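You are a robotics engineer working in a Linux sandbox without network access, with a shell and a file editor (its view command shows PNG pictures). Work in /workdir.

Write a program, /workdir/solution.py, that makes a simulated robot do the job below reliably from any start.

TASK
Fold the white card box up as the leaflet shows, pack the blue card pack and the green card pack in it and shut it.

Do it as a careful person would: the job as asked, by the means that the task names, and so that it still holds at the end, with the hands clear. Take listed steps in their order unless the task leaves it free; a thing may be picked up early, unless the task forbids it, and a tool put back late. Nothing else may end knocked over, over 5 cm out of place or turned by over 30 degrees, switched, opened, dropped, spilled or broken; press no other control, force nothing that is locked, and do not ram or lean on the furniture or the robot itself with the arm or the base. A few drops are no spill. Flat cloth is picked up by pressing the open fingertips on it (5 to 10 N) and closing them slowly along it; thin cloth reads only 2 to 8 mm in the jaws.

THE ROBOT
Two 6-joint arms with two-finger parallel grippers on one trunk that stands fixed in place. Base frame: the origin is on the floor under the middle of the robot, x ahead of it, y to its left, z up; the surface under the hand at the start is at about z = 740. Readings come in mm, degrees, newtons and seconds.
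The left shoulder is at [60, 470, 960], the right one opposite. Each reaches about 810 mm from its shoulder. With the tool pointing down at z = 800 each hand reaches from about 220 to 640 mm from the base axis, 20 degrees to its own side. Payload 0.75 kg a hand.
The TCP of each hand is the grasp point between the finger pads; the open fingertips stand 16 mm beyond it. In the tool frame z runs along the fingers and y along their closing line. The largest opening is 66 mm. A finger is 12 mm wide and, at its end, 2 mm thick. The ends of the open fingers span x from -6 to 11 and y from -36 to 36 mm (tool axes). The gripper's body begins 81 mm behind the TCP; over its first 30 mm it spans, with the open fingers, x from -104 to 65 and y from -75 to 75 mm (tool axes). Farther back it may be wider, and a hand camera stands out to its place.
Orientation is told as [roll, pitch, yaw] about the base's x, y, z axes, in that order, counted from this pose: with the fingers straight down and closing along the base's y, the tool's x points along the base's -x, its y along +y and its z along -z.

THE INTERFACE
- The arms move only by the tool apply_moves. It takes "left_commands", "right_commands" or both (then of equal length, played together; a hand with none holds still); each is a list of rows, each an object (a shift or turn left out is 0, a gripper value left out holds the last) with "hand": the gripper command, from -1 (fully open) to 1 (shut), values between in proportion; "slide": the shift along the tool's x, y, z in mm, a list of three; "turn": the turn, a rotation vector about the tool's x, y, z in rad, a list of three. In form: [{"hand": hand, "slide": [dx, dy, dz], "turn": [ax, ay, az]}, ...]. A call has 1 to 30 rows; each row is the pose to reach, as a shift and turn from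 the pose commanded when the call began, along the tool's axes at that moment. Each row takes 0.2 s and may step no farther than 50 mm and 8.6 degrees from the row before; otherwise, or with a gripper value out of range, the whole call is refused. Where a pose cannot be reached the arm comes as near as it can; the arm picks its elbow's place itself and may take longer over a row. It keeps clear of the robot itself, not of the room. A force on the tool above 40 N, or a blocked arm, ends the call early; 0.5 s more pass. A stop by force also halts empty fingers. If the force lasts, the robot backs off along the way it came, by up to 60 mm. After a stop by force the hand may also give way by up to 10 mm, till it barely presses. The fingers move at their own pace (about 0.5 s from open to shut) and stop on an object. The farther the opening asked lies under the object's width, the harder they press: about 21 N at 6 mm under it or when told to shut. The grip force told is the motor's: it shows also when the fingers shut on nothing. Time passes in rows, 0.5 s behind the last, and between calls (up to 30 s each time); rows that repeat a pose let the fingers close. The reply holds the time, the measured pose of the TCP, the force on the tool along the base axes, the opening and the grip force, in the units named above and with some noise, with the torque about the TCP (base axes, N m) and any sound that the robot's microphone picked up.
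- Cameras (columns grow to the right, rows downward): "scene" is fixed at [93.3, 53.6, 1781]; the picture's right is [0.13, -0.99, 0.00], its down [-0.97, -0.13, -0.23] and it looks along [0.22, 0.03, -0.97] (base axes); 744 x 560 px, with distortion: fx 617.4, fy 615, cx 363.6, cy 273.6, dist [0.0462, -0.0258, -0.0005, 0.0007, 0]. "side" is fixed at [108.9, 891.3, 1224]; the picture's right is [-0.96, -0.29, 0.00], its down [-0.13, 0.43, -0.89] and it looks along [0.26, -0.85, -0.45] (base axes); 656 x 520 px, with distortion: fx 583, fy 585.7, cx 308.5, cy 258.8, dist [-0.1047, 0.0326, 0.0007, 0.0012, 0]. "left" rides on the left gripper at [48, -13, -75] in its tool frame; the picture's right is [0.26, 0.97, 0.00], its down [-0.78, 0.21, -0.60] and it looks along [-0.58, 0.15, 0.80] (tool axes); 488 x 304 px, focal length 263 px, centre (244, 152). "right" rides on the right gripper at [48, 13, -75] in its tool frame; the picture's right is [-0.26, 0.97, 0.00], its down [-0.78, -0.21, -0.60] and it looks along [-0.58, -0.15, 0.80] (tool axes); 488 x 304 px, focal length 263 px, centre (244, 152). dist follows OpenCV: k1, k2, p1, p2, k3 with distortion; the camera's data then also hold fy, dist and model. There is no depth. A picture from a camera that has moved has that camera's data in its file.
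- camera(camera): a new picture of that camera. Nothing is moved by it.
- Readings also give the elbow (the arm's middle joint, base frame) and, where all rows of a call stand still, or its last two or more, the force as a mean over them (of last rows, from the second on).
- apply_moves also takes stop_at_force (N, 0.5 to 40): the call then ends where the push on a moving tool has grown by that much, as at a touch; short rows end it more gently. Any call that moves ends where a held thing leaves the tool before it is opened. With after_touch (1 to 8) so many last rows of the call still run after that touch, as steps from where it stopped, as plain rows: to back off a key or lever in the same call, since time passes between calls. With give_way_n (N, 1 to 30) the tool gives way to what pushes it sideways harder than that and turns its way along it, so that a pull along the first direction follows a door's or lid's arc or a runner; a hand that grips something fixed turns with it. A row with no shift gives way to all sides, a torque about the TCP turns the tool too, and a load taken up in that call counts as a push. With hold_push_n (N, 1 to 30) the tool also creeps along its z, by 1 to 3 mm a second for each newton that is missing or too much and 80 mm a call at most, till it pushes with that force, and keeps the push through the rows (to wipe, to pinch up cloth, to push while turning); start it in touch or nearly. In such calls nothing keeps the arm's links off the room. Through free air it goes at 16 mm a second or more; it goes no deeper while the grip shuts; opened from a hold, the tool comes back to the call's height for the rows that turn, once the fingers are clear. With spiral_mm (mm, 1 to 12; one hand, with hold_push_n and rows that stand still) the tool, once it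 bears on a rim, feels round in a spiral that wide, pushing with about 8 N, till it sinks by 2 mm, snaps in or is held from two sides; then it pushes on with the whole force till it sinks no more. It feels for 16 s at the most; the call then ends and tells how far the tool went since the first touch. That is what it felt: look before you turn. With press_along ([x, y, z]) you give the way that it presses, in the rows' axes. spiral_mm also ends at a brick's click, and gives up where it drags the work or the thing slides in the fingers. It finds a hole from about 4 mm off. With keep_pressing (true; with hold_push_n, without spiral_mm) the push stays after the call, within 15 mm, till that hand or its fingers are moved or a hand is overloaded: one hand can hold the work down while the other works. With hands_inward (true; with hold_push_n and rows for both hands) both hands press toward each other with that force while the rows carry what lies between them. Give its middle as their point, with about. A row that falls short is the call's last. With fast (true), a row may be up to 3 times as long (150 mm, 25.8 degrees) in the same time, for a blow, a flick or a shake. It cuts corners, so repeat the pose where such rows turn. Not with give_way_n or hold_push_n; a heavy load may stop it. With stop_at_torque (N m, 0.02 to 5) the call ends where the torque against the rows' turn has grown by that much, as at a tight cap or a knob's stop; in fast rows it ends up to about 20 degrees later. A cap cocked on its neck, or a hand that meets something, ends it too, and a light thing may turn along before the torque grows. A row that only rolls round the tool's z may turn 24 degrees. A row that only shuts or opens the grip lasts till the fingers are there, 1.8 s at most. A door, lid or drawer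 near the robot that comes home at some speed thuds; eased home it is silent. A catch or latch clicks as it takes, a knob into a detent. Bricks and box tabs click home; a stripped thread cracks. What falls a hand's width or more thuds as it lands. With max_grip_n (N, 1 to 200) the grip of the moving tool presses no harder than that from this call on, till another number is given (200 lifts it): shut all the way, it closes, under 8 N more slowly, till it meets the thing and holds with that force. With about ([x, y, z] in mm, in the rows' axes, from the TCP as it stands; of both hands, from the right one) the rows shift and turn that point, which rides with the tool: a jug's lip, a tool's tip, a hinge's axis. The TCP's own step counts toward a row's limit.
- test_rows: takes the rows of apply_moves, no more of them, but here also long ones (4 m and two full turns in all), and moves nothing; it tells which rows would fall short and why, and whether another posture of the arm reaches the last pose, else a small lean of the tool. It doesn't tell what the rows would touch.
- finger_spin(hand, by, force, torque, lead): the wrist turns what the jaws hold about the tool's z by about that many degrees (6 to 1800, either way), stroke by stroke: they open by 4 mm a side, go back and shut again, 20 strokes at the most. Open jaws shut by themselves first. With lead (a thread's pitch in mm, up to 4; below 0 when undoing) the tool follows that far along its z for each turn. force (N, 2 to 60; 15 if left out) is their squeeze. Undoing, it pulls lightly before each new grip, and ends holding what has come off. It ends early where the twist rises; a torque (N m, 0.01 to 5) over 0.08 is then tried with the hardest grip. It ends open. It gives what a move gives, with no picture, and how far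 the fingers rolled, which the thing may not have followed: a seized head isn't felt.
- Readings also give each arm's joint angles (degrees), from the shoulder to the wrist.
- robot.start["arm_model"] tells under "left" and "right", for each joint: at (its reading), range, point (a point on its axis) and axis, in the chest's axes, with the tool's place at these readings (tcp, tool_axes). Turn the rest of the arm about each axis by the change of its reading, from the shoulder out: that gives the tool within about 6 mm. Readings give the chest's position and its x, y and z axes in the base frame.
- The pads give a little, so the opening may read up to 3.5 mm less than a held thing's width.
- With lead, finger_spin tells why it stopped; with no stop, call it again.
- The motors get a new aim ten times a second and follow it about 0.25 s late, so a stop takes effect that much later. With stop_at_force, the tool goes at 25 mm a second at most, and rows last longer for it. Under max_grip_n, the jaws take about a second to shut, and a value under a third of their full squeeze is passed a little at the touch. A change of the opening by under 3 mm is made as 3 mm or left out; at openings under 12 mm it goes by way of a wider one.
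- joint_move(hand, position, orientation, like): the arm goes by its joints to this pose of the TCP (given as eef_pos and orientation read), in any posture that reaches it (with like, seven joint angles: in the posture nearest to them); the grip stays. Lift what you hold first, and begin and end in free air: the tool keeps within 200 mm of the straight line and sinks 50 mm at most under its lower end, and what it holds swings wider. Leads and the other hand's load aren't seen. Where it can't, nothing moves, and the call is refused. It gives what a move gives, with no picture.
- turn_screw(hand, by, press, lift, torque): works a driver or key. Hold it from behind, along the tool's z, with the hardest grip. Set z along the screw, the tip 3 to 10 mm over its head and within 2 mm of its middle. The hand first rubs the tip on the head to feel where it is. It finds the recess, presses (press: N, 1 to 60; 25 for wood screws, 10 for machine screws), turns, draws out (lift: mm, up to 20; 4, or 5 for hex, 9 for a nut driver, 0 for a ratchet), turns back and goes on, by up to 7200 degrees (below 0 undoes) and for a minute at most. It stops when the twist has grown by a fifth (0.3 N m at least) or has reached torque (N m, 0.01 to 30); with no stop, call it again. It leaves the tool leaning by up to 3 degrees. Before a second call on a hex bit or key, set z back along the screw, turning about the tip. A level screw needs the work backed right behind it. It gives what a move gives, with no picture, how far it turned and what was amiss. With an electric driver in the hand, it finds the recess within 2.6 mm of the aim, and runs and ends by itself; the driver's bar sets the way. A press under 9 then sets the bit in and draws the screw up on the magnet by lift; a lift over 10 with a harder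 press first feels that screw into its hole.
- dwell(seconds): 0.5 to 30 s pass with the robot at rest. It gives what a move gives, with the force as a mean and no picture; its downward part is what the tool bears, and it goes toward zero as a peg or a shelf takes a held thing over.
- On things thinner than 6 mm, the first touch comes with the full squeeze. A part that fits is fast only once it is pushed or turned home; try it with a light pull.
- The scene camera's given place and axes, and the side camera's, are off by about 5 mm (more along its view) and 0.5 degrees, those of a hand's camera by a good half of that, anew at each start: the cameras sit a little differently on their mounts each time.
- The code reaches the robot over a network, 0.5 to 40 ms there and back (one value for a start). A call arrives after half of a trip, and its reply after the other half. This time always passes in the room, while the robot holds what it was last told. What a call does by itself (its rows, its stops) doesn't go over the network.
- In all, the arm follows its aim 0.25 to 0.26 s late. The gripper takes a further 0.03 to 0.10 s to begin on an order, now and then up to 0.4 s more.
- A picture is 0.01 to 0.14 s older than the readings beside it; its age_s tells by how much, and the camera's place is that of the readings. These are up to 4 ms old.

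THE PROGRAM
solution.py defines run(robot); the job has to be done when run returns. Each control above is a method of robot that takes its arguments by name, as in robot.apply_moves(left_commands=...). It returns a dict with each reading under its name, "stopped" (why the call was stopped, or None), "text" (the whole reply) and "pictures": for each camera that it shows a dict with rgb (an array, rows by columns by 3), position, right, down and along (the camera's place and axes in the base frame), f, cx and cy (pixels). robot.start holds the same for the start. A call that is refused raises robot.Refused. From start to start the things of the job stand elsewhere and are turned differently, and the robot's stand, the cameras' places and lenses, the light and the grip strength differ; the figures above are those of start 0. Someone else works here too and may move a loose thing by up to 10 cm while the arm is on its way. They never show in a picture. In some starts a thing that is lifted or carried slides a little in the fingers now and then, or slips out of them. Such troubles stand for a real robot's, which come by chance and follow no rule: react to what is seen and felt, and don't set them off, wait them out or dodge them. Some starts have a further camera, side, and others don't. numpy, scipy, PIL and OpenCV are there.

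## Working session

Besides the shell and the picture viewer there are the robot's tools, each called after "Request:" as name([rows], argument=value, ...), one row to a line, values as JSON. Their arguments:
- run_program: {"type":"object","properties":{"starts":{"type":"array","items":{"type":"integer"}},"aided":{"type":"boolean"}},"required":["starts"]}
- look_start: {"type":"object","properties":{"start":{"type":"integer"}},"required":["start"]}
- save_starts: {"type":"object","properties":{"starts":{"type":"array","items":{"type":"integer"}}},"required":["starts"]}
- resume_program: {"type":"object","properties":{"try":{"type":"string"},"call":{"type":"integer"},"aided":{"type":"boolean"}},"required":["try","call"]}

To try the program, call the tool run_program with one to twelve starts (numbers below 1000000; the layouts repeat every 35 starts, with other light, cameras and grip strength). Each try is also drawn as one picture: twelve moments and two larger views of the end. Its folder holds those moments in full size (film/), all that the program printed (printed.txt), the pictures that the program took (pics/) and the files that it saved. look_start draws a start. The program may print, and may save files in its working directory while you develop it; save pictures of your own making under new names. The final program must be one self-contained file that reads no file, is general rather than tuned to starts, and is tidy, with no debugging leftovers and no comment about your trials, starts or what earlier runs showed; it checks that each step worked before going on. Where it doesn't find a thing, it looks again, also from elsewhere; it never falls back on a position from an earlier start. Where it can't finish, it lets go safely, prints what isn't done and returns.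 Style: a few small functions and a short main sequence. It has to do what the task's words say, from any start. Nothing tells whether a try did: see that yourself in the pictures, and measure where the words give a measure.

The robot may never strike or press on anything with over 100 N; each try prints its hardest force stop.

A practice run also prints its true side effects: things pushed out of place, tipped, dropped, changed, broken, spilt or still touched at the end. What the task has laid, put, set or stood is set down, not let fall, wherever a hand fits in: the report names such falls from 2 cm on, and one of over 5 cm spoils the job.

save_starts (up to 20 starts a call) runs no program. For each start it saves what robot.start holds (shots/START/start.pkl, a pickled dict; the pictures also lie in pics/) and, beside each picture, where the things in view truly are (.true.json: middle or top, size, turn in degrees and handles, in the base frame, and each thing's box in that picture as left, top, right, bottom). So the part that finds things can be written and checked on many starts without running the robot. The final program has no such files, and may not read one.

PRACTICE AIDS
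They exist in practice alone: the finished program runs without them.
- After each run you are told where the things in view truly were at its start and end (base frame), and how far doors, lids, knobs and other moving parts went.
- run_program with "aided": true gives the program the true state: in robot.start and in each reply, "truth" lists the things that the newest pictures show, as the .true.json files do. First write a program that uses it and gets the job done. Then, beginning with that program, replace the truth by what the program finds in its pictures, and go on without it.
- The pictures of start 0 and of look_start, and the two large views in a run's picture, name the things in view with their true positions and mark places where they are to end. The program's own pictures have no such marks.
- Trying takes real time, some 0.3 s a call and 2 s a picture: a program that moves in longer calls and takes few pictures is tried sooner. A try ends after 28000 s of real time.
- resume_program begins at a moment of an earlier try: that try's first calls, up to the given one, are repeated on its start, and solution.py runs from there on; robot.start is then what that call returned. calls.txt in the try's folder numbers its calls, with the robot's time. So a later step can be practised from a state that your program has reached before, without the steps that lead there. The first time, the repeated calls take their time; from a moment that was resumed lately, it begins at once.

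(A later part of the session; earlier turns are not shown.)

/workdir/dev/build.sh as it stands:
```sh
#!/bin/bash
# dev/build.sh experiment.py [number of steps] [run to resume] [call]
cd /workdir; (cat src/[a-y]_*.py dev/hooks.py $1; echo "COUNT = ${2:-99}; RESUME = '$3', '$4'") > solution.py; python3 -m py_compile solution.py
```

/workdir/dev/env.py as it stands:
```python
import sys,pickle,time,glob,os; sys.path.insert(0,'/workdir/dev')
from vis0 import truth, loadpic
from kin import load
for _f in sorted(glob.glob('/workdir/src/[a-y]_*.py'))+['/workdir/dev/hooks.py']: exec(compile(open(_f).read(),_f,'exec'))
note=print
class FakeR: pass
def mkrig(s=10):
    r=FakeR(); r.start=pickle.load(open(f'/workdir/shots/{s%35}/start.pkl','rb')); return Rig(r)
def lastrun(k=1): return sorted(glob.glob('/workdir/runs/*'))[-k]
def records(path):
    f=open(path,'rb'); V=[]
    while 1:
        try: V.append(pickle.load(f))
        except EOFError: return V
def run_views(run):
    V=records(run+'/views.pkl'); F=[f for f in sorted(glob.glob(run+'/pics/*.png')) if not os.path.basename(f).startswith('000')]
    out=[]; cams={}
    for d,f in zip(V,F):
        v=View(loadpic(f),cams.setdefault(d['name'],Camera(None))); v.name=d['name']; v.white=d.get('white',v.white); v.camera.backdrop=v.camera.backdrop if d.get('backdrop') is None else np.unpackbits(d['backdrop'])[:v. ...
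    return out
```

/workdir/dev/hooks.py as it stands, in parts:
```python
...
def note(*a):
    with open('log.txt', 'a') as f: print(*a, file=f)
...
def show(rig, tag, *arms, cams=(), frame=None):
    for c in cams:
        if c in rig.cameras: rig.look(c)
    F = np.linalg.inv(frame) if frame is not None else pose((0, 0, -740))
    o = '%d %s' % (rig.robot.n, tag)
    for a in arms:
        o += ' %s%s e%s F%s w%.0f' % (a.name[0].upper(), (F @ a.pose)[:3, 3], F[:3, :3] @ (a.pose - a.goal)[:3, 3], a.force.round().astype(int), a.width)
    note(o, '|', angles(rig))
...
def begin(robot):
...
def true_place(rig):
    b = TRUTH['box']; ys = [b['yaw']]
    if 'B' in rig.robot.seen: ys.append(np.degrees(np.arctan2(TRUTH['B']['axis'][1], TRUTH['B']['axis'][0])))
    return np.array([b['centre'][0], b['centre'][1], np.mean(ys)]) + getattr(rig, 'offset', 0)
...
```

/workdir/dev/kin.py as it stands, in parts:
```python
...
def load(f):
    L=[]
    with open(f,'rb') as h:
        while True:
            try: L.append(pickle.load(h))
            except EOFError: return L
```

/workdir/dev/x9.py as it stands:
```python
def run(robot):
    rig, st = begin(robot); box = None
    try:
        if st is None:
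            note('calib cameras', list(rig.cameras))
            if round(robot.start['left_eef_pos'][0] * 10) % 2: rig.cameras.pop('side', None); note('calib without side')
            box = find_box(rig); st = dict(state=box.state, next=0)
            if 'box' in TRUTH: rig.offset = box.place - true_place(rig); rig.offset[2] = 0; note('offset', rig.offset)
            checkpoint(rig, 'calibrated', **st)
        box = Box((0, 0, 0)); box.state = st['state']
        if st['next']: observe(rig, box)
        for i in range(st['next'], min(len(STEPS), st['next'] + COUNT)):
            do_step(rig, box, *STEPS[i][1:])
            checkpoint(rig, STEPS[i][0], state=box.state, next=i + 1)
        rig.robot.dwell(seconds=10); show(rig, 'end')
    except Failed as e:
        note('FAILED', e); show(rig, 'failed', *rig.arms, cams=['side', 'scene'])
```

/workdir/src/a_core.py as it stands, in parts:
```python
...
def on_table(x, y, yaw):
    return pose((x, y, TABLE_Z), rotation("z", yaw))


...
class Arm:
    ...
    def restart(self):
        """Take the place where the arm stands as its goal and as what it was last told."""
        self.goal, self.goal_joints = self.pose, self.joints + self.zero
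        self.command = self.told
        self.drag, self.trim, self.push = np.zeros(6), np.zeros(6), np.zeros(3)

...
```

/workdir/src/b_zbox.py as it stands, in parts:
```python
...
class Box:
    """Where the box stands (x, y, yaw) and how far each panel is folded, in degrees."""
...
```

```bash
cd /workdir && cp solution.py old/final_066.py && grep -v "without side" dev/x9.py > dev/x11.py && dev/build.sh dev/x11.py 7 && sed -n '175,265p' runs/066_start209/calls.txt | cut -c1-200 | head -100; grep -n click runs/066_start21[01]/calls.txt | cut -c1-200
```

```text
175 459.4 s apply_moves
176 461.0 s apply_moves
177 464.1 s apply_moves
178 466.7 s apply_moves
179 469.6 s apply_moves
180 471.4 s apply_moves
181 472.9 s apply_moves
182 474.3 s apply_moves
183 480.8 s dwell
184 483.0 s apply_moves
185 484.9 s apply_moves
186 489.3 s apply_moves
187 489.4 s camera
188 489.4 s camera
189 496.6 s apply_moves
190 498.5 s apply_moves
191 501.1 s apply_moves
192 502.2 s apply_moves
193 503.6 s apply_moves
194 507.6 s apply_moves
195 513.9 s apply_moves
196 516.5 s apply_moves
197 518.6 s apply_moves
198 527.2 s dwell
199 530.1 s apply_moves
200 531.3 s apply_moves
201 533.0 s apply_moves
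202 536.2 s apply_moves
203 539.9 s apply_moves
204 543.3 s apply_moves
205 546.6 s apply_moves
206 552.4 s apply_moves
207 554.5 s apply_moves
208 559.5 s apply_moves
209 561.9 s apply_moves
210 568.4 s dwell
211 572.8 s apply_moves
212 572.8 s camera
213 572.9 s camera
214 580.2 s apply_moves
215 581.1 s apply_moves
216 583.1 s apply_moves
217 585.7 s apply_moves
218 586.8 s apply_moves
219 588.2 s apply_moves
220 591.9 s apply_moves
221 598.3 s apply_moves
222 600.9 s apply_moves
223 602.0 s apply_moves
224 603.4 s apply_moves
225 605.1 s apply_moves
226 609.1 s apply_moves
227 609.9 s joint_move
228 610.7 s joint_move
229 610.7 s camera
230 610.8 s camera
231 617.8 s apply_moves
232 619.8 s apply_moves
233 622.3 s apply_moves
234 623.5 s apply_moves
235 624.8 s apply_moves
236 628.8 s apply_moves
237 635.1 s apply_moves
238 637.7 s apply_moves
239 638.8 s apply_moves
240 640.2 s apply_moves
241 642.0 s apply_moves
242 646.0 s apply_moves
243 646.8 s joint_move
244 647.5 s joint_move
245 647.6 s camera
246 647.6 s camera
247 654.6 s apply_moves
248 656.6 s apply_moves
249 659.4 s apply_moves
250 660.5 s apply_moves
251 661.9 s apply_moves
252 665.6 s apply_moves
253 672.0 s apply_moves
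254 674.6 s apply_moves
255 675.7 s apply_moves
256 677.0 s apply_moves
257 678.8 s apply_moves
258 682.9 s apply_moves
259 683.6 s joint_move
260 684.4 s joint_move
261 684.5 s camera
262 684.5 s camera
263 688.3 s apply_moves
264 689.5 s apply_moves
265 690.8 s apply_moves
```

View /workdir/runs/066_start209/film.png

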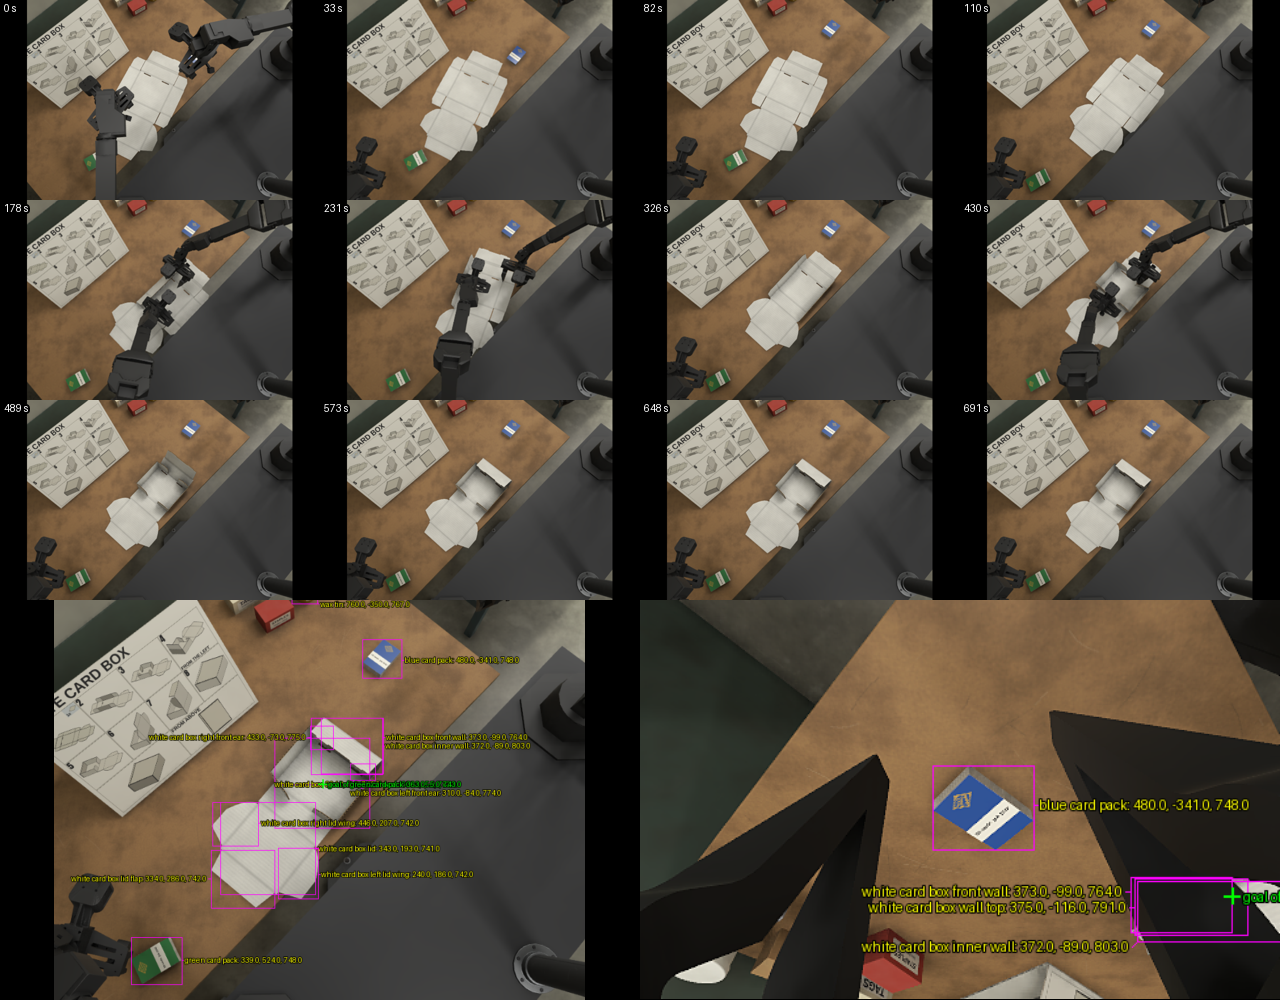

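Request:
run_program(starts=[209,210,211], aided=true)

```text
start 209: the program ran to its end; ended at 666 s after 247 calls; force stops 0; side effects: none; picture: runs/067_start209/film.png
truly, at the start (base frame, mm): white card box middle [400.0, 32.0, 741.0], turned 18.0 degrees; blue card pack middle [364.0, -252.0, 748.0], turned 95.0 degrees; white card box inside top [399.0, 34.0, 743.0], turned 18.0 degrees; green card pack middle [346.0, 419.0, 748.0], turned -106.0 degrees; white card box lid middle [337.0, 223.0, 741.0], turned to -0.0 degrees (shut 90.0, open 0.0); white card box right lid wing middle [434.0, 259.0, 741.0], turned to 0.0 degrees (shut 90.0, open 0.0); white card box back wall middle [368.0, 130.0, 741.0], turned to -0.0 degrees (shut 90.0, open 0.0); white card box lid flap middle [307.0, 312.0, 741.0], turned to -0.0 degrees (shut 90.0, open 0.0); white card box left lid wing middle [237.0, 194.0, 741.0], turned to 0.0 degrees (shut 90.0, open 0.0); white card box right back ear middle [478.0, 164.0, 741.0], turned to 0.0 degrees (shut 90.0, open 0.0); white card box left front ear middle [322.0, -99.0, 741.0], turned to -0.0 degrees (shut 90.0, open 0.0); white card box left back ear middle [259.0, 91.0, 741.0], turned to 0.0 degrees (shut 90.0, open 0.0); white card box left side middle [290.0, -4.0, 741.0], turned to -0.0 degrees (shut 90.0, open 0.0); white card box right side middle [510.0, 69.0, 741.0], turned to -0.0 degrees (shut 90.0, open 0.0); white card box front wall middle [432.0, -66.0, 741.0], turned to -0.0 degrees (shut 90.0, open 0.0); white card box wall top middle [443.0, -96.0, 741.0], turned to -0.0 degrees (shut 90.0, open 0.0)
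truly, at the end (base frame, mm): white card box middle [368.0, -16.0, 742.0], turned -1.0 degrees; blue card pack middle [480.0, -339.0, 748.0], turned 95.0 degrees; white card box inside top [369.0, -14.0, 743.0], turned -1.0 degrees; green card pack middle [339.0, 523.0, 748.0], turned -106.0 degrees; white card box lid flap middle [373.0, 279.0, 742.0], turned to 0.0 degrees (shut 90.0, open 0.0); white card box lid middle [372.0, 186.0, 741.0], turned to 0.0 degrees (shut 90.0, open 0.0); white card box right lid wing middle [476.0, 187.0, 742.0], turned to 0.1 degrees (shut 90.0, open 0.0); white card box left lid wing middle [268.0, 191.0, 742.0], turned to 0.5 degrees (shut 90.0, open 0.0); white card box wall top middle [367.0, -87.0, 799.0], turned to 92.9 degrees (shut 90.0, open 0.0); white card box front wall middle [367.0, -90.0, 771.0], turned to 89.5 degrees (shut 90.0, open 0.0); white card box inner wall middle [367.0, -83.0, 771.0], turned to 86.4 degrees (shut 90.0, open 0.0); corner carton middle [760.0, -455.0, 762.0], turned -94.0 degrees; white card box left front ear middle [311.0, -85.0, 770.0], turned to 89.6 degrees (shut 90.0, open 0.0); wax tin middle [760.0, -350.0, 767.0], turned -79.0 degrees
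truly, parts that move: white card box lid turns from 90 (shut) to 0 (open) degrees: -0 at the start, -0.1 to 0.1 on the way, 0 at the end; white card box right lid wing turns from 90 (shut) to 0 (open) degrees: 0 at the start, 0 to 0.1 on the way, 0.1 at the end; white card box back wall turns from 90 (shut) to 0 (open) degrees: -0 at the start, -0.6 to 2.1 on the way, -0 at the end; white card box lid flap turns from 90 (shut) to 0 (open) degrees: -0 at the start, -0 to -0 on the way, 0 at the end; white card box left lid wing turns from 90 (shut) to 0 (open) degrees: 0 at the start, 0 to 0.5 on the way, 0.5 at the end; white card box right back ear turns from 90 (shut) to 0 (open) degrees: 0 at the start, -2.4 to 172 on the way, 93.1 at the end; white card box left front ear turns from 90 (shut) to 0 (open) degrees: -0 at the start, -8.4 to 172 on the way, 89.6 at the end; white card box left back ear turns from 90 (shut) to 0 (open) degrees: 0 at the start, -8.4 to 172 on the way, 94.2 at the end

start 210: the program ran to its end; ended at 612 s after 230 calls; force stops 0; side effects: none; picture: runs/067_start210/film.png
truly, at the start (base frame, mm): white card box middle [316.0, 9.0, 741.0], turned -10.0 degrees; blue card pack middle [341.0, -277.0, 748.0], turned 79.0 degrees; white card box inside top [316.0, 11.0, 743.0], turned -10.0 degrees; green card pack middle [415.0, 431.0, 748.0], turned -54.0 degrees; white card box lid middle [349.0, 208.0, 741.0], turned to -0.0 degrees (shut 90.0, open 0.0); white card box right lid wing middle [452.0, 194.0, 741.0], turned to 0.0 degrees (shut 90.0, open 0.0); white card box front wall middle [298.0, -93.0, 741.0], turned to -0.0 degrees (shut 90.0, open 0.0); white card box wall top middle [293.0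, -125.0, 741.0], turned to -0.0 degrees (shut 90.0, open 0.0); white card box right front ear middle [413.0, -109.0, 741.0], turned to -0.0 degrees (shut 90.0, open 0.0); white card box back wall middle [333.0, 111.0, 741.0], turned to -0.0 degrees (shut 90.0, open 0.0); white card box inner wall middle [288.0, -156.0, 741.0], turned to -0.0 degrees (shut 90.0, open 0.0); white card box lid flap middle [365.0, 300.0, 741.0], turned to 0.0 degrees (shut 90.0, open 0.0); white card box right back ear middle [446.0, 89.0, 741.0], turned to 0.0 degrees (shut 90.0, open 0.0); white card box right side middle [430.0, -10.0, 741.0], turned to -0.0 degrees (shut 90.0, open 0.0); leaflet middle [614.0, 183.0, 873.0], turned -92.0 degrees; white card box left lid wing middle [247.0, 228.0, 741.0], turned to 0.0 degrees (shut 90.0, open 0.0)
truly, at the end (base frame, mm): white card box middle [356.0, -11.0, 742.0], turned 2.0 degrees; blue card pack middle [345.0, -414.0, 748.0], turned 80.0 degrees; white card box inside top [356.0, -9.0, 743.0], turned 2.0 degrees; green card pack middle [478.0, 429.0, 748.0], turned -55.0 degrees; white card box lid flap middle [346.0, 283.0, 742.0], turned to 0.0 degrees (shut 90.0, open 0.0); corner carton middle [660.0, -455.0, 762.0], turned -94.0 degrees; wax tin middle [660.0, -350.0, 767.0], turned -79.0 degrees; white card box lid middle [349.0, 190.0, 741.0], turned to 0.0 degrees (shut 90.0, open 0.0); white card box right lid wing middle [453.0, 197.0, 742.0], turned to 0.1 degrees (shut 90.0, open 0.0); staple carton middle [660.0, -240.0, 762.0], turned -103.0 degrees; white card box wall top middle [359.0, -82.0, 799.0], turned to 92.1 degrees (shut 90.0, open 0.0); chalk tub middle [740.0, 530.0, 777.0], turned -96.0 degrees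; white card box left lid wing middle [245.0, 190.0, 742.0], turned to 0.4 degrees (shut 90.0, open 0.0); white card box front wall middle [359.0, -85.0, 771.0], turned to 89.5 degrees (shut 90.0, open 0.0); paste tub middle [760.0, -450.0, 777.0], turned -82.0 degrees; white card box right front ear middle [416.0, -80.0, 771.0], turned to 89.6 degrees (shut 90.0, open 0.0)
truly, parts that move: white card box lid turns from 90 (shut) to 0 (open) degrees: -0 at the start, -0.1 to 0.1 on the way, 0 at the end; white card box right lid wing turns from 90 (shut) to 0 (open) degrees: 0 at the start, 0 to 0.1 on the way, 0.1 at the end; white card box front wall turns from 90 (shut) to 0 (open) degrees: -0 at the start, -0 to 90.7 on the way, 89.5 at the end; white card box wall top turns from 90 (shut) to 0 (open) degrees: -0 at the start, -0.1 to 92.1 on the way, 92.1 at the end; white card box right front ear turns from 90 (shut) to 0 (open) degrees: -0 at the start, -7.2 to 169.1 on the way, 89.6 at the end; white card box back wall turns from 90 (shut) to 0 (open) degrees: -0 at the start, -0.6 to 0.6 on the way, -0 at the end; white card box inner wall turns from 90 (shut) to 0 (open) degrees: -0 at the start, -0.1 to 111.3 on the way, 87.2 at the end; white card box lid flap turns from 90 (shut) to 0 (open) degrees: 0 at the start, 0 to 0 on the way, 0 at the end

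start 211: the program ran to its end; ended at 613 s after 229 calls; force stops 0; side effects: none; picture: runs/067_start211/film.png
truly, at the start (base frame, mm): white card box middle [292.0, 60.0, 741.0], turned -18.0 degrees; blue card pack middle [404.0, -283.0, 748.0], turned 70.0 degrees; white card box inside top [293.0, 62.0, 743.0], turned -18.0 degrees; green card pack middle [479.0, 382.0, 748.0], turned 104.0 degrees; white card box right front ear middle [372.0, -70.0, 741.0], turned to -0.0 degrees (shut 90.0, open 0.0); white card box lid flap middle [381.0, 341.0, 741.0], turned to 0.0 degrees (shut 90.0, open 0.0); white card box right lid wing middle [453.0, 224.0, 741.0], turned to 0.0 degrees (shut 90.0, open 0.0); white card box lid middle [353.0, 252.0, 741.0], turned to -0.0 degrees (shut 90.0, open 0.0); white card box front wall middle [261.0, -39.0, 741.0], turned to -0.0 degrees (shut 90.0, open 0.0); white card box wall top middle [251.0, -69.0, 741.0], turned to -0.0 degrees (shut 90.0, open 0.0); white card box inner wall middle [242.0, -100.0, 741.0], turned to -0.0 degrees (shut 90.0, open 0.0); white card box right side middle [403.0, 25.0, 741.0], turned to -0.0 degrees (shut 90.0, open 0.0); white card box right back ear middle [433.0, 121.0, 741.0], turned to 0.0 degrees (shut 90.0, open 0.0); white card box back wall middle [323.0, 158.0, 741.0], turned to -0.0 degrees (shut 90.0, open 0.0); white card box left lid wing middle [255.0, 286.0, 741.0], turned to 0.0 degrees (shut 90.0, open 0.0); leaflet middle [630.0, 91.0, 873.0], turned -95.0 degrees
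truly, at the end (base frame, mm): white card box middle [362.0, -17.0, 742.0], turned 0.0 degrees; blue card pack middle [486.0, -342.0, 748.0], turned 70.0 degrees; white card box inside top [362.0, -16.0, 743.0], turned 0.0 degrees; green card pack middle [493.0, 394.0, 748.0], turned 103.0 degrees; white card box lid flap middle [362.0, 277.0, 742.0], turned to 0.0 degrees (shut 90.0, open 0.0); corner carton middle [660.0, -455.0, 762.0], turned -94.0 degrees; wax tin middle [660.0, -350.0, 767.0], turned -79.0 degrees; white card box lid middle [362.0, 184.0, 741.0], turned to 0.0 degrees (shut 90.0, open 0.0); white card box right lid wing middle [466.0, 187.0, 742.0], turned to 0.1 degrees (shut 90.0, open 0.0); white card box wall top middle [362.0, -88.0, 799.0], turned to 94.3 degrees (shut 90.0, open 0.0); staple carton middle [660.0, -240.0, 762.0], turned -103.0 degrees; white card box left lid wing middle [258.0, 187.0, 742.0], turned to 0.4 degrees (shut 90.0, open 0.0); white card box front wall middle [362.0, -92.0, 771.0], turned to 89.5 degrees (shut 90.0, open 0.0); white card box right front ear middle [419.0, -88.0, 771.0], turned to 89.6 degrees (shut 90.0, open 0.0); paste tub middle [760.0, -450.0, 777.0], turned -82.0 degrees; white card box inner wall middle [362.0, -85.0, 770.0], turned to 85.0 degrees (shut 90.0, open 0.0)
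truly, parts that move: white card box right front ear turns from 90 (shut) to 0 (open) degrees: -0 at the start, -5.3 to 168.7 on the way, 89.6 at the end; white card box lid flap turns from 90 (shut) to 0 (open) degrees: 0 at the start, 0 to 0 on the way, 0 at the end; white card box right lid wing turns from 90 (shut) to 0 (open) degrees: 0 at the start, 0 to 0.1 on the way, 0.1 at the end; white card box lid turns from 90 (shut) to 0 (open) degrees: -0 at the start, -0.2 to 0.2 on the way, 0 at the end; white card box front wall turns from 90 (shut) to 0 (open) degrees: -0 at the start, -0 to 90.6 on the way, 89.5 at the end; white card box wall top turns from 90 (shut) to 0 (open) degrees: -0 at the start, -0.1 to 94.3 on the way, 94.3 at the end; white card box inner wall turns from 90 (shut) to 0 (open) degrees: -0 at the start, -0.1 to 110.2 on the way, 85 at the end; white card box right side turns from 90 (shut) to 0 (open) degrees: -0 at the start, -0 to 137.3 on the way, 89.7 at the end
```

```bash
cd /workdir && dev/log.sh '' 'calib|observe|front|resting|drawn|pressed|roll|down|pinch|press|seated|!!' 168 225 | head -90; ls runs/066_start209/pics | tail -22; ls runs/066_start209/film; python3 - <<'Q'
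import cv2,numpy as np,json
ims=[]
for run,n in (('066_start209',187),('066_start209',212),('066_start209',229)):
    row=[]
    for k,name in ((0,'scene'),(1,'side')):
        import glob
        f=[g for d in range(-1,3) for g in glob.glob(f'runs/{run}/pics/{n+d:03d}_{name}.png')]
        if not f: print('none',n); continue
        im=cv2.imread(f[0]); j=json.load(open(f[0][:-3]+'json'))
        p=np.array([360,-20,770])-j['position']; z=p@j['along']; u=j['cx']+j['f']*(p@j['right'])/z; v=j['cy']+j['f']*(p@j['down'])/z
        r=int(170*j['f']/z)
        row.append(cv2.resize(cv2.getRectSubPix(im,(2*r,2*r),(u,v)),(480,480),interpolation=cv2.INTER_CUBIC))
    if row: ims.append(np.vstack(row))
cv2.imwrite('tmp/a.png',np.hstack(ims))
Q
```

```text
===== runs/067_start209
178 [362.7 -12. 1.8] err[ 0.9 -0.6 0.8] SN:75 eFF:88/88 eNF:90/89
189 front R[ 55. -159.7 53. ] e[ 0. -1.3 -2.4] F[ 3 0 -4] w24 | box[364 -15 741] 1 t0 SF=90 SN=83 eFF=88 eNF=89 eFB=88 eNB=89 F=29 rim=9 in=8
190 front R[ 51.6 -94.1 98.5] e[-3.4 2.7 -0.4] F[ 0 -2 -2] w24 | F=76 rim=7 in=6
191 front R[ 50.5 -62.7 104.3] e[-4.5 7.9 3.1] F[-2 -4 2] w24 | eFF=90 eNF=91 F=90 rim=10 in=8
192 front R[ 51.1 -49.3 98.4] e[-3.9 3.9 2.3] F[-4 -6 3] w24 | eFF=94 rim=22 in=13
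193 front R[ 51.6 -38.4 89.8] e[-3.4 3.6 3. ] F[-4 -6 3] w24 | eFF=96 eNF=95 rim=42
199 [363.9 -11.1 1.3] err[0.1 0.3 0.3] SF:82 SN:82 F:51/51 rim:24/22
202 resting L[-2.6 25. 50.3] e[-2.6 -2. 0.3] F[-2 1 10] w65 | box[366 -15 741] 0 t0 SF=85 SN=88 eFF=88 eNF=89 eFB=92 eNB=87 F=51 rim=22 in=1
203 drawn L[-3.8 23.4 45.9] e[-3.8 -3.6 1.9] F[-3 3 14] w46 | box[369 -15 741] 0 t0 SN=92
205 pressed L[-3.9 26.3 45.9] e[-3.9 -0.7 -2.1] F[ 1 -3 9] w51 | box[371 -15 742] 0 t0 eFB=88 eNB=79
207 roll R[ 53.6 -60.2 65.2] e[ 3.6 -2.7 2.1] F[-4 -5 3] w62 L[-4. 27.6 45.3] e[-4. 0.6 -2.7] F[ 1 -2 8] w51 | eFF=97 F=90 rim=66 in=13
208 roll R[ 49.5 -62.1 26.8] e[-0.5 4.7 3. ] F[-3 -2 4] w42 L[-3.9 28. 45. ] e[-3.9 1. -3. ] F[ 1 -2 8] w52 | SF=87 eFF=92 eFB=86 eNB=76 rim=71 in=70
209 down R[ 51.4 -66. 8.8] e[ 1.4 -5. -2.2] F[-3 -4 4] w29 | box[369 -17 741] -1 t0 in=90
211 pinch R[ 52.5 -70.5 12.3] e[2.5 0.3 1.3] F[ 4 5 -2] w8 | box[370 -13 744] 0 t2 eFF=90 eNB=80 rim=68 in=112 B=2
215 press 12 L[-60.4 -81.2 63.3] e[-4.4 -1.2 -1.7] F[-2 5 16] w0 R[ 50.9 -72.1 11.2] e[ 0.9 -1.3 0.2] F[ 2 1 -3] w10 | 
216 press 20 L[-60.2 -80.9 63.1] e[-4.2 -0.9 -1.9] F[-2 1 22] w0 R[ 51. -72.3 11.2] e[ 1. -1.5 0.2] F[ 1 1 -4] w9 | rim=70 in=110
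 !! call 217 ['heard: click, click']
217 press 26 L[-60.2 -79.9 62.2] e[-4.2 0.1 -2.8] F[-1 0 26] w0 R[ 51. -72.3 11.2] e[ 1. -1.5 0.2] F[ 1 1 -4] w9 | SF=89 rim=80 in=100
222 seated R[ -0.7 -54.8 60.7] e[-0.7 1.2 -0.3] F[-1 0 22] w66 | box[369 -15 742] -1 t0 rim=89 in=90
225 [368.3 -11.2 -0.5] err[-0.5 0.2 0.5] SF:90 SN:94 eNB:79 F:86/90 rim:94/89 in:94/90
225 [368.9 -12.1 -0.3] err[ 0.1 -0.7 0.7] in:87/90
checkpoints 35 81 115 153 179 200 226 246 least fit 0.9
===== runs/067_start210
172 front R[ 55. -159.5 53.6] e[-0. -1.2 -1.9] F[ 4 0 -4] w24 | box[355 -6 741] 2 t0 SF=89 SN=82 eFF=86 eNF=89 eFB=88 eNB=89 F=30 rim=9 in=8
173 front R[ 51.3 -92.8 99.9] e[-3.7 4. 1. ] F[ 0 -2 -2] w24 | eFF=89 F=77 rim=7 in=6
174 front R[ 49.4 -64.3 104.3] e[-5.6 6.3 3.1] F[-3 -4 2] w24 | eNF=91 F=90 rim=9 in=8
175 front R[ 51. -49.8 97.3] e[-4. 3.4 1.3] F[-4 -6 2] w24 | eFF=94 eNF=93 rim=24 in=13
176 front R[ 52.1 -39.1 89.1] e[-2.9 2.9 2.4] F[-4 -6 3] w24 | eFF=96 eNF=96 rim=43
182 [362.5 -15.4 2.1] err[-0. 0.4 -0.9] SF:84 SN:82 F:52/51 rim:24/23
186 resting L[ 1.4 24.5 54. ] e[ 1.4 -2.5 4. ] F[-3 2 14] w65 | box[357 -9 741] 3 t0 SF=81 SN=85 eFF=87 eNF=89 eFB=93 eNB=94 F=51 rim=23 in=1
187 drawn L[ 1. 25.2 47.5] e[ 1. -1.8 3.5] F[-2 1 13] w45 | SF=90 SN=91
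189 pressed L[ 0.6 28.3 49.5] e[0.6 1.3 1.5] F[ 1 -2 12] w50 | SF=88 SN=88 eFB=88 eNB=91
191 roll R[ 52.1 -58.8 65.1] e[ 2.1 -1.3 1.9] F[-4 -4 3] w62 L[ 0.6 28.8 49.1] e[0.6 1.8 1.1] F[ 0 -1 11] w50 | eFF=90 F=90 rim=64 in=14
192 roll R[ 50.1 -64.2 28.4] e[0.1 2.6 4.5] F[-2 -2 4] w42 L[ 0.6 29.3 48.5] e[0.6 2.3 0.5] F[ 0 0 10] w50 | eFB=85 eNB=88 F=88 rim=91 in=50
193 down R[ 50.7 -63.9 8.9] e[ 0.7 -2.9 -2.1] F[-4 -5 5] w29 | in=69
195 pinch R[ 51.7 -71.5 11.4] e[ 1.7 -0.7 0.4] F[ 5 6 -2] w9 | F=90 rim=69 in=111
199 press 12 L[-56.9 -79.4 62.1] e[-0.9 0.6 -2.9] F[-1 3 14] w0 R[ 51.3 -73.3 10.5] e[ 1.3 -2.6 -0.5] F[ 2 2 -3] w9 | eNB=90 rim=74 in=106
 !! call 200 ['heard: click, click']
200 press 20 L[-56.7 -78.3 61.3] e[-0.7 1.7 -3.7] F[ 0 0 20] w0 R[ 51.3 -73.4 10.5] e[ 1.3 -2.7 -0.5] F[ 2 2 -4] w9 | rim=80 in=100
205 seated R[ -0.9 -56.1 59.9] e[-0.9 -0.1 -1.1] F[-1 1 21] w66 | box[356 -11 742] 2 t0 rim=88 in=91
208 [362.6 -18.1 1.9] err[ 1.1 -0.2 -0.1] SF:92 SN:89 F:87/90 rim:93/88 in:87
208 [361.5 -19.4 1.5] err[-0. -1.6 -0.5]
checkpoints 35 76 110 142 162 183 209 229 least fit 0.96
===== runs/067_start211
172 front R[ 54.8 -159.2 53.3] e[-0.2 -0.9 -2.1] F[ 4 0 -4] w24 | box[363 -16 741] 0 t0 SF=90 SN=81 eFF=86 eNF=89 eFB=88 eNB=89 F=32 rim=9 in=8
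173 front R[ 51.6 -91.8 98.5] e[-3.4 5. -0.4] F[ 1 -1 -3] w24 | eFF=89 F=79 rim=7 in=6
174 front R[ 49.6 -62.8 103.9] e[-5.4 7.8 2.8] F[-3 -4 2] w24 | eNF=91 F=90 rim=11 in=10
175 front R[ 51.4 -49.1 97.9] e[-3.6 4.2 1.9] F[-3 -5 2] w24 | eFF=93 eNF=93 rim=24 in=13
176 front R[ 52.3 -37.8 88.8] e[-2.7 4.2 2.1] F[-3 -5 3] w24 | eNF=96 rim=43
182 [360.6 -14.9 1. ] err[0.9 1.7 1. ] SF:84 SN:80 F:52/51 rim:24/23
185 resting L[ 0.6 25. 53.9] e[ 0.6 -2. 3.9] F[-3 2 12] w65 | SF=81 SN=85 eFF=86 eNF=89 eFB=93 eNB=93 F=51 rim=23 in=1
186 drawn L[-0.2 24.3 48.1] e[-0.2 -2.7 4.1] F[-2 2 14] w47 | SF=89 SN=90
188 pressed L[-0.4 26.6 49.7] e[-0.4 -0.4 1.7] F[ 2 -2 11] w51 | SF=87 SN=88 eFB=90
190 roll R[ 52. -57.6 65.9] e[ 2. -0.1 2.8] F[-3 -4 3] w62 L[-0.6 26.9 49.4] e[-0.6 -0.1 1.4] F[ 1 -1 11] w50 | eFF=91 eNB=91 F=90 rim=63 in=14
191 roll R[ 50.7 -62.8 29. ] e[0.7 4. 5.1] F[-2 -2 5] w42 L[-0. 27.1 48.7] e[-0. 0.1 0.7] F[ 3 -2 9] w50 | SF=89 F=88 rim=91 in=47
192 down R[ 51. -64.2 9.3] e[ 1. -3.2 -1.7] F[-3 -5 5] w27 | SN=90 rim=93 in=68
194 pinch R[ 51.9 -69.4 12. ] e[1.9 1.3 1. ] F[ 4 5 -1] w8 | box[363 -13 742] 1 t1 eFB=92 eNB=94 F=90 rim=70 in=110
198 press 12 L[-56.9 -79.8 63.2] e[-0.9 0.2 -1.8] F[-1 3 15] w0 R[ 50.3 -73.5 9.8] e[ 0.3 -2.7 -1.2] F[ 3 2 -3] w10 | box[362 -16 742] 0 t1 eFB=88 eNB=89 rim=79 in=101
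 !! call 199 ['heard: click, click']
199 press 20 L[-56.7 -79.7 62.8] e[-0.7 0.3 -2.2] F[-1 3 22] w0 R[ 50.4 -73.5 9.8] e[ 0.4 -2.7 -1.2] F[ 3 2 -1] w10 | rim=81
204 seated R[ -0.6 -55.1 57.6] e[-0.6 0.9 -3.4] F[ 0 1 20] w66 | rim=91 in=88
207 [359.6 -16.2 0.7] err[0.9 1.4 0.7] SF:92 SN:91 eFF:96/90 F:88/90 rim:93/91 in:87/88
207 [359.3 -16.2 0.7] err[0.6 1.4 0.7] eFF:90/90 eNF:90
checkpoints 35 76 110 142 162 183 208 228 least fit 0.91
202_side.json
202_side.png
223_scene.json
223_scene.png
224_side.json
224_side.png
250_scene.json
250_scene.png
251_side.json
251_side.png
268_scene.json
268_scene.png
269_side.json
269_side.png
285_scene.json
285_scene.png
286_side.json
286_side.png
302_scene.json
302_scene.png
303_side.json
303_side.png
00_0s.png
01_33s.png
02_82s.png
03_110s.png
04_178s.png
05_231s.png
06_326s.png
07_430s.png
08_489s.png
09_573s.png
10_648s.png
11_691s.png
none 187
none 187
none 212
none 212
none 229
none 229Traceback (most recent call last):
  File "<stdin>", line 14, in <module>
    return _nx.concatenate(arrs, 1, dtype=dtype, casting=casting)
           ~~~~~~~~~~~~~~~^^^^^^^^^^^^^^^^^^^^^^^^^^^^^^^^^^^^^^^
ValueError: need at least one array to concatenate
```

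View /workdir/tmp/a.png

```text
The path /workdir/tmp/a.png does not exist. Please provide a valid path.
```

```bash
cd /workdir && cat > tmp/crop.py <<'Q'
import cv2,numpy as np,json,glob,sys
run=sys.argv[1]; ims=[]
for n in map(int,sys.argv[2:]):
    row=[]
    for k,name in ((0,'scene'),(1,'side')):
        f=[g for d in range(-1,3) for g in glob.glob(f'runs/{run}/pics/{n+d:03d}_{name}.png')]
        if not f: print('none',n); continue
        im=cv2.imread(f[0]); j=json.load(open(f[0][:-3]+'json'))
        p=np.array([360,-20,770])-j['position']; z=p@j['along']; u=j['cx']+j['f']*(p@j['right'])/z; v=j['cy']+j['f']*(p@j['down'])/z
        r=int(170*j['f']/z)
        row.append(cv2.resize(cv2.getRectSubPix(im,(2*r,2*r),(u,v)),(480,480),interpolation=cv2.INTER_CUBIC))
    if row: ims.append(np.vstack(row))
cv2.imwrite('tmp/a.png',np.hstack(ims))
Q
python3 tmp/crop.py 066_start209 202 223 250; ls runs/066_start209/pics | wc -l; cat tmp/t4.py
```

```text
112
exec(open('/workdir/dev/env.py').read())
import collections
S=collections.defaultdict(list)
for run in sorted(sum([glob.glob('runs/'+p) for p in sys.argv[1:]],[])):
    ev=sorted([(d['n'],d['truth']) for d in records(run+'/trace.pkl')+records(run+'/views.pkl')],key=lambda e:e[0])
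    for l in open(run+'/log.txt'):
        if l.startswith('CHECK'):
            n=int(l.split()[-3]); t={}
            for m,tr in ev:
                if n-5<=m<=n: t.update(tr)
            S[l[11:l.index(' call ')]].append({k:t[k]['now'] for k in ORDER if k in t})
last={}
for s,L in S.items():
    o=''
    for k in ORDER:
        a=[d[k] for d in L if k in d]
        if a and abs(np.mean(a)-last.get(k,0))>2: o+=' %s %.0f..%.0f..%.0f'%(k,min(a),np.mean(a),max(a)); last[k]=np.mean(a)
    print(s,len(L),o)
```

View /workdir/tmp/a.png

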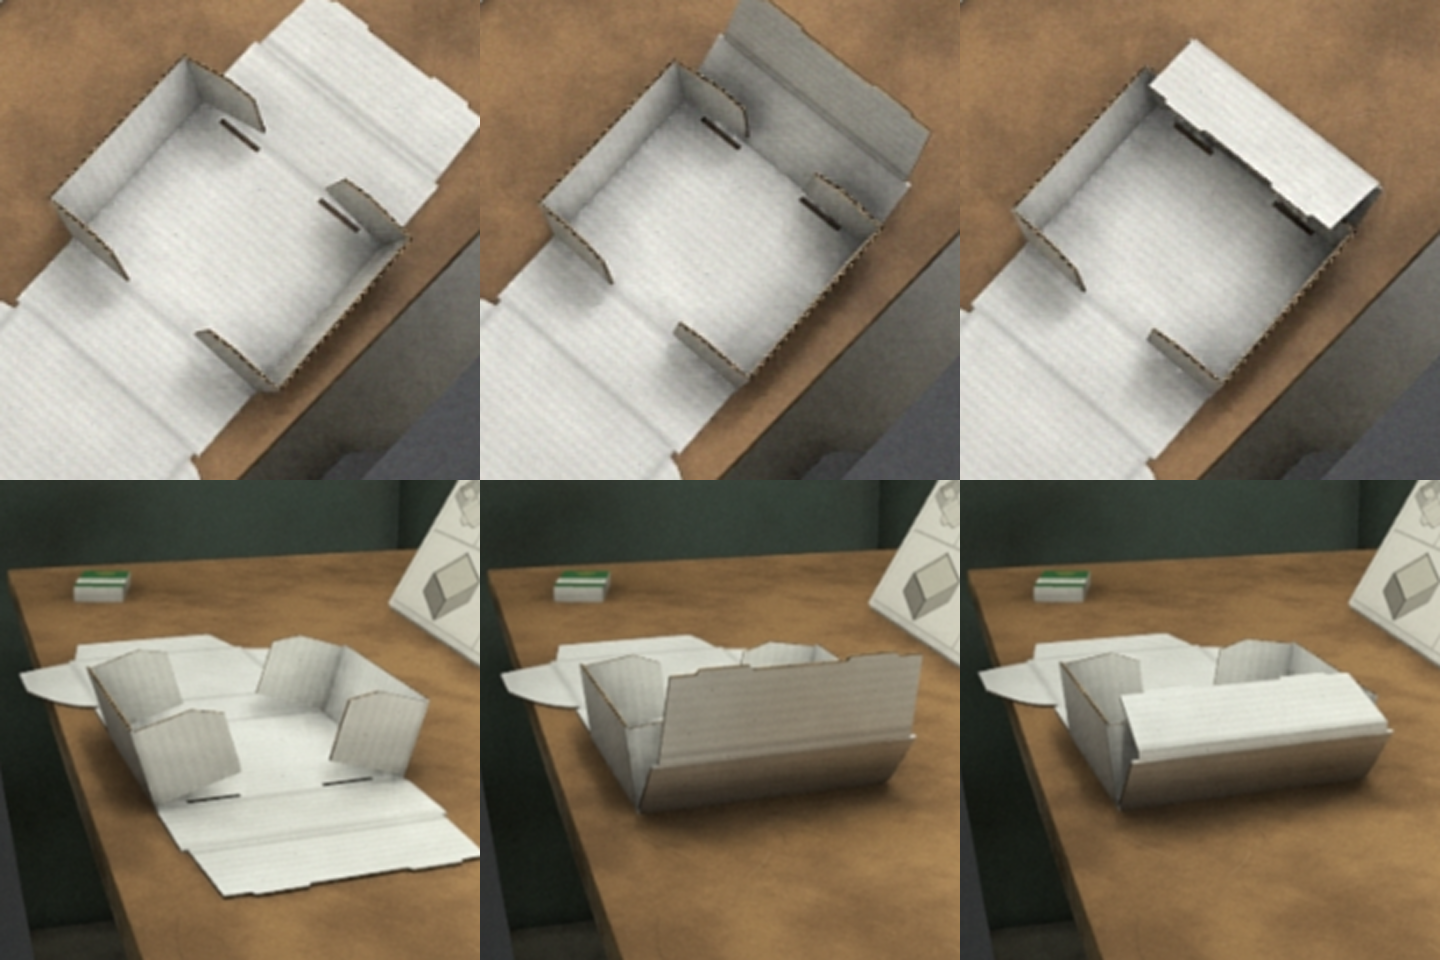

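```bash
cd /workdir && grep -h -A1 "heard: click" runs/06[0-7]*/log.txt | grep -oE "press [0-9]+|pinch|seated|down" | sort | uniq -c; cat > dev/x12.py <<'Q'
def run(robot):
    rig, st = begin(robot)
    for a in rig.arms: a.restart()
    box = Box((0, 0, 0)); box.state = st['state']
    show(rig, 'now', *rig.arms, frame=on_table(*true_place(rig)), cams=['side', 'scene', 'left', 'right'])
    note(robot.start['text'])
Q
dev/build.sh dev/x12.py 2 067_start209 200
```

```text
     15 press 12
     21 press 20
      7 press 26
      4 seated
```

Request:
resume_program(try="066_start209", call=205, aided=true)

```text
start 209: the program ran to its end; ended at 547 s after 4 calls; force stops 0; side effects: order box front is still touched; order box inner is still touched; order box roll is still touched; picture: runs/068_start209/film.png
truly, at the start (base frame, mm): white card box middle [400.0, 32.0, 741.0], turned 18.0 degrees; blue card pack middle [364.0, -252.0, 748.0], turned 95.0 degrees; white card box inside top [399.0, 34.0, 743.0], turned 18.0 degrees; green card pack middle [346.0, 419.0, 748.0], turned -106.0 degrees; white card box lid middle [337.0, 223.0, 741.0], turned to -0.0 degrees (shut 90.0, open 0.0); white card box right lid wing middle [434.0, 259.0, 741.0], turned to 0.0 degrees (shut 90.0, open 0.0); white card box back wall middle [368.0, 130.0, 741.0], turned to -0.0 degrees (shut 90.0, open 0.0); white card box lid flap middle [307.0, 312.0, 741.0], turned to -0.0 degrees (shut 90.0, open 0.0); white card box left lid wing middle [237.0, 194.0, 741.0], turned to 0.0 degrees (shut 90.0, open 0.0); white card box right back ear middle [478.0, 164.0, 741.0], turned to 0.0 degrees (shut 90.0, open 0.0); white card box left front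 ear middle [322.0, -99.0, 741.0], turned to -0.0 degrees (shut 90.0, open 0.0); white card box left back ear middle [259.0, 91.0, 741.0], turned to 0.0 degrees (shut 90.0, open 0.0); white card box left side middle [290.0, -4.0, 741.0], turned to -0.0 degrees (shut 90.0, open 0.0); white card box right side middle [510.0, 69.0, 741.0], turned to -0.0 degrees (shut 90.0, open 0.0); white card box front wall middle [432.0, -66.0, 741.0], turned to -0.0 degrees (shut 90.0, open 0.0); white card box wall top middle [443.0, -96.0, 741.0], turned to -0.0 degrees (shut 90.0, open 0.0)
truly, at the end (base frame, mm): white card box middle [366.0, -17.0, 743.0], turned 3.0 degrees; blue card pack middle [480.0, -341.0, 748.0], turned 95.0 degrees; white card box inside top [366.0, -15.0, 744.0], turned 3.0 degrees; green card pack middle [339.0, 524.0, 748.0], turned -105.0 degrees; white card box left front ear middle [311.0, -90.0, 772.0], turned to 90.0 degrees (shut 90.0, open 0.0); white card box front wall middle [369.0, -91.0, 772.0], turned to 90.4 degrees (shut 90.0, open 0.0); white card box inner wall middle [368.0, -85.0, 774.0], turned to 110.3 degrees (shut 90.0, open 0.0); white card box wall top middle [368.0, -87.0, 802.0], turned to 69.7 degrees (shut 90.0, open 0.0); white card box right side middle [453.0, -13.0, 773.0], turned to 88.3 degrees (shut 90.0, open 0.0); white card box left side middle [278.0, -21.0, 771.0], turned to 88.3 degrees (shut 90.0, open 0.0); white card box right back ear middle [420.0, 58.0, 773.0], turned to 86.3 degrees (shut 90.0, open 0.0); white card box left back ear middle [304.0, 51.0, 772.0], turned to 89.4 degrees (shut 90.0, open 0.0); white card box back wall middle [361.0, 86.0, 743.0], turned to 0.2 degrees (shut 90.0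, open 0.0); white card box lid middle [357.0, 184.0, 743.0], turned to -0.0 degrees (shut 90.0, open 0.0); white card box right lid wing middle [460.0, 192.0, 745.0], turned to 0.1 degrees (shut 90.0, open 0.0); white card box left lid wing middle [253.0, 183.0, 742.0], turned to 0.1 degrees (shut 90.0, open 0.0)
truly, parts that move: white card box lid turns from 90 (shut) to 0 (open) degrees: -0 at the start, -0 to 0.1 on the way, -0 at the end; white card box right lid wing turns from 90 (shut) to 0 (open) degrees: 0 at the start, 0 to 0.1 on the way, 0.1 at the end; white card box back wall turns from 90 (shut) to 0 (open) degrees: -0 at the start, -0.8 to 1 on the way, 0.2 at the end; white card box lid flap turns from 90 (shut) to 0 (open) degrees: -0 at the start, -0 to -0 on the way, 0 at the end; white card box left lid wing turns from 90 (shut) to 0 (open) degrees: 0 at the start, 0 to 0.1 on the way, 0.1 at the end; white card box right back ear turns from 90 (shut) to 0 (open) degrees: 0 at the start, -2.1 to 170.4 on the way, 86.3 at the end; white card box left front ear turns from 90 (shut) to 0 (open) degrees: -0 at the start, -9.7 to 172 on the way, 90 at the end; white card box left back ear turns from 90 (shut) to 0 (open) degrees: 0 at the start, -9.7 to 172 on the way, 89.4 at the end
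```

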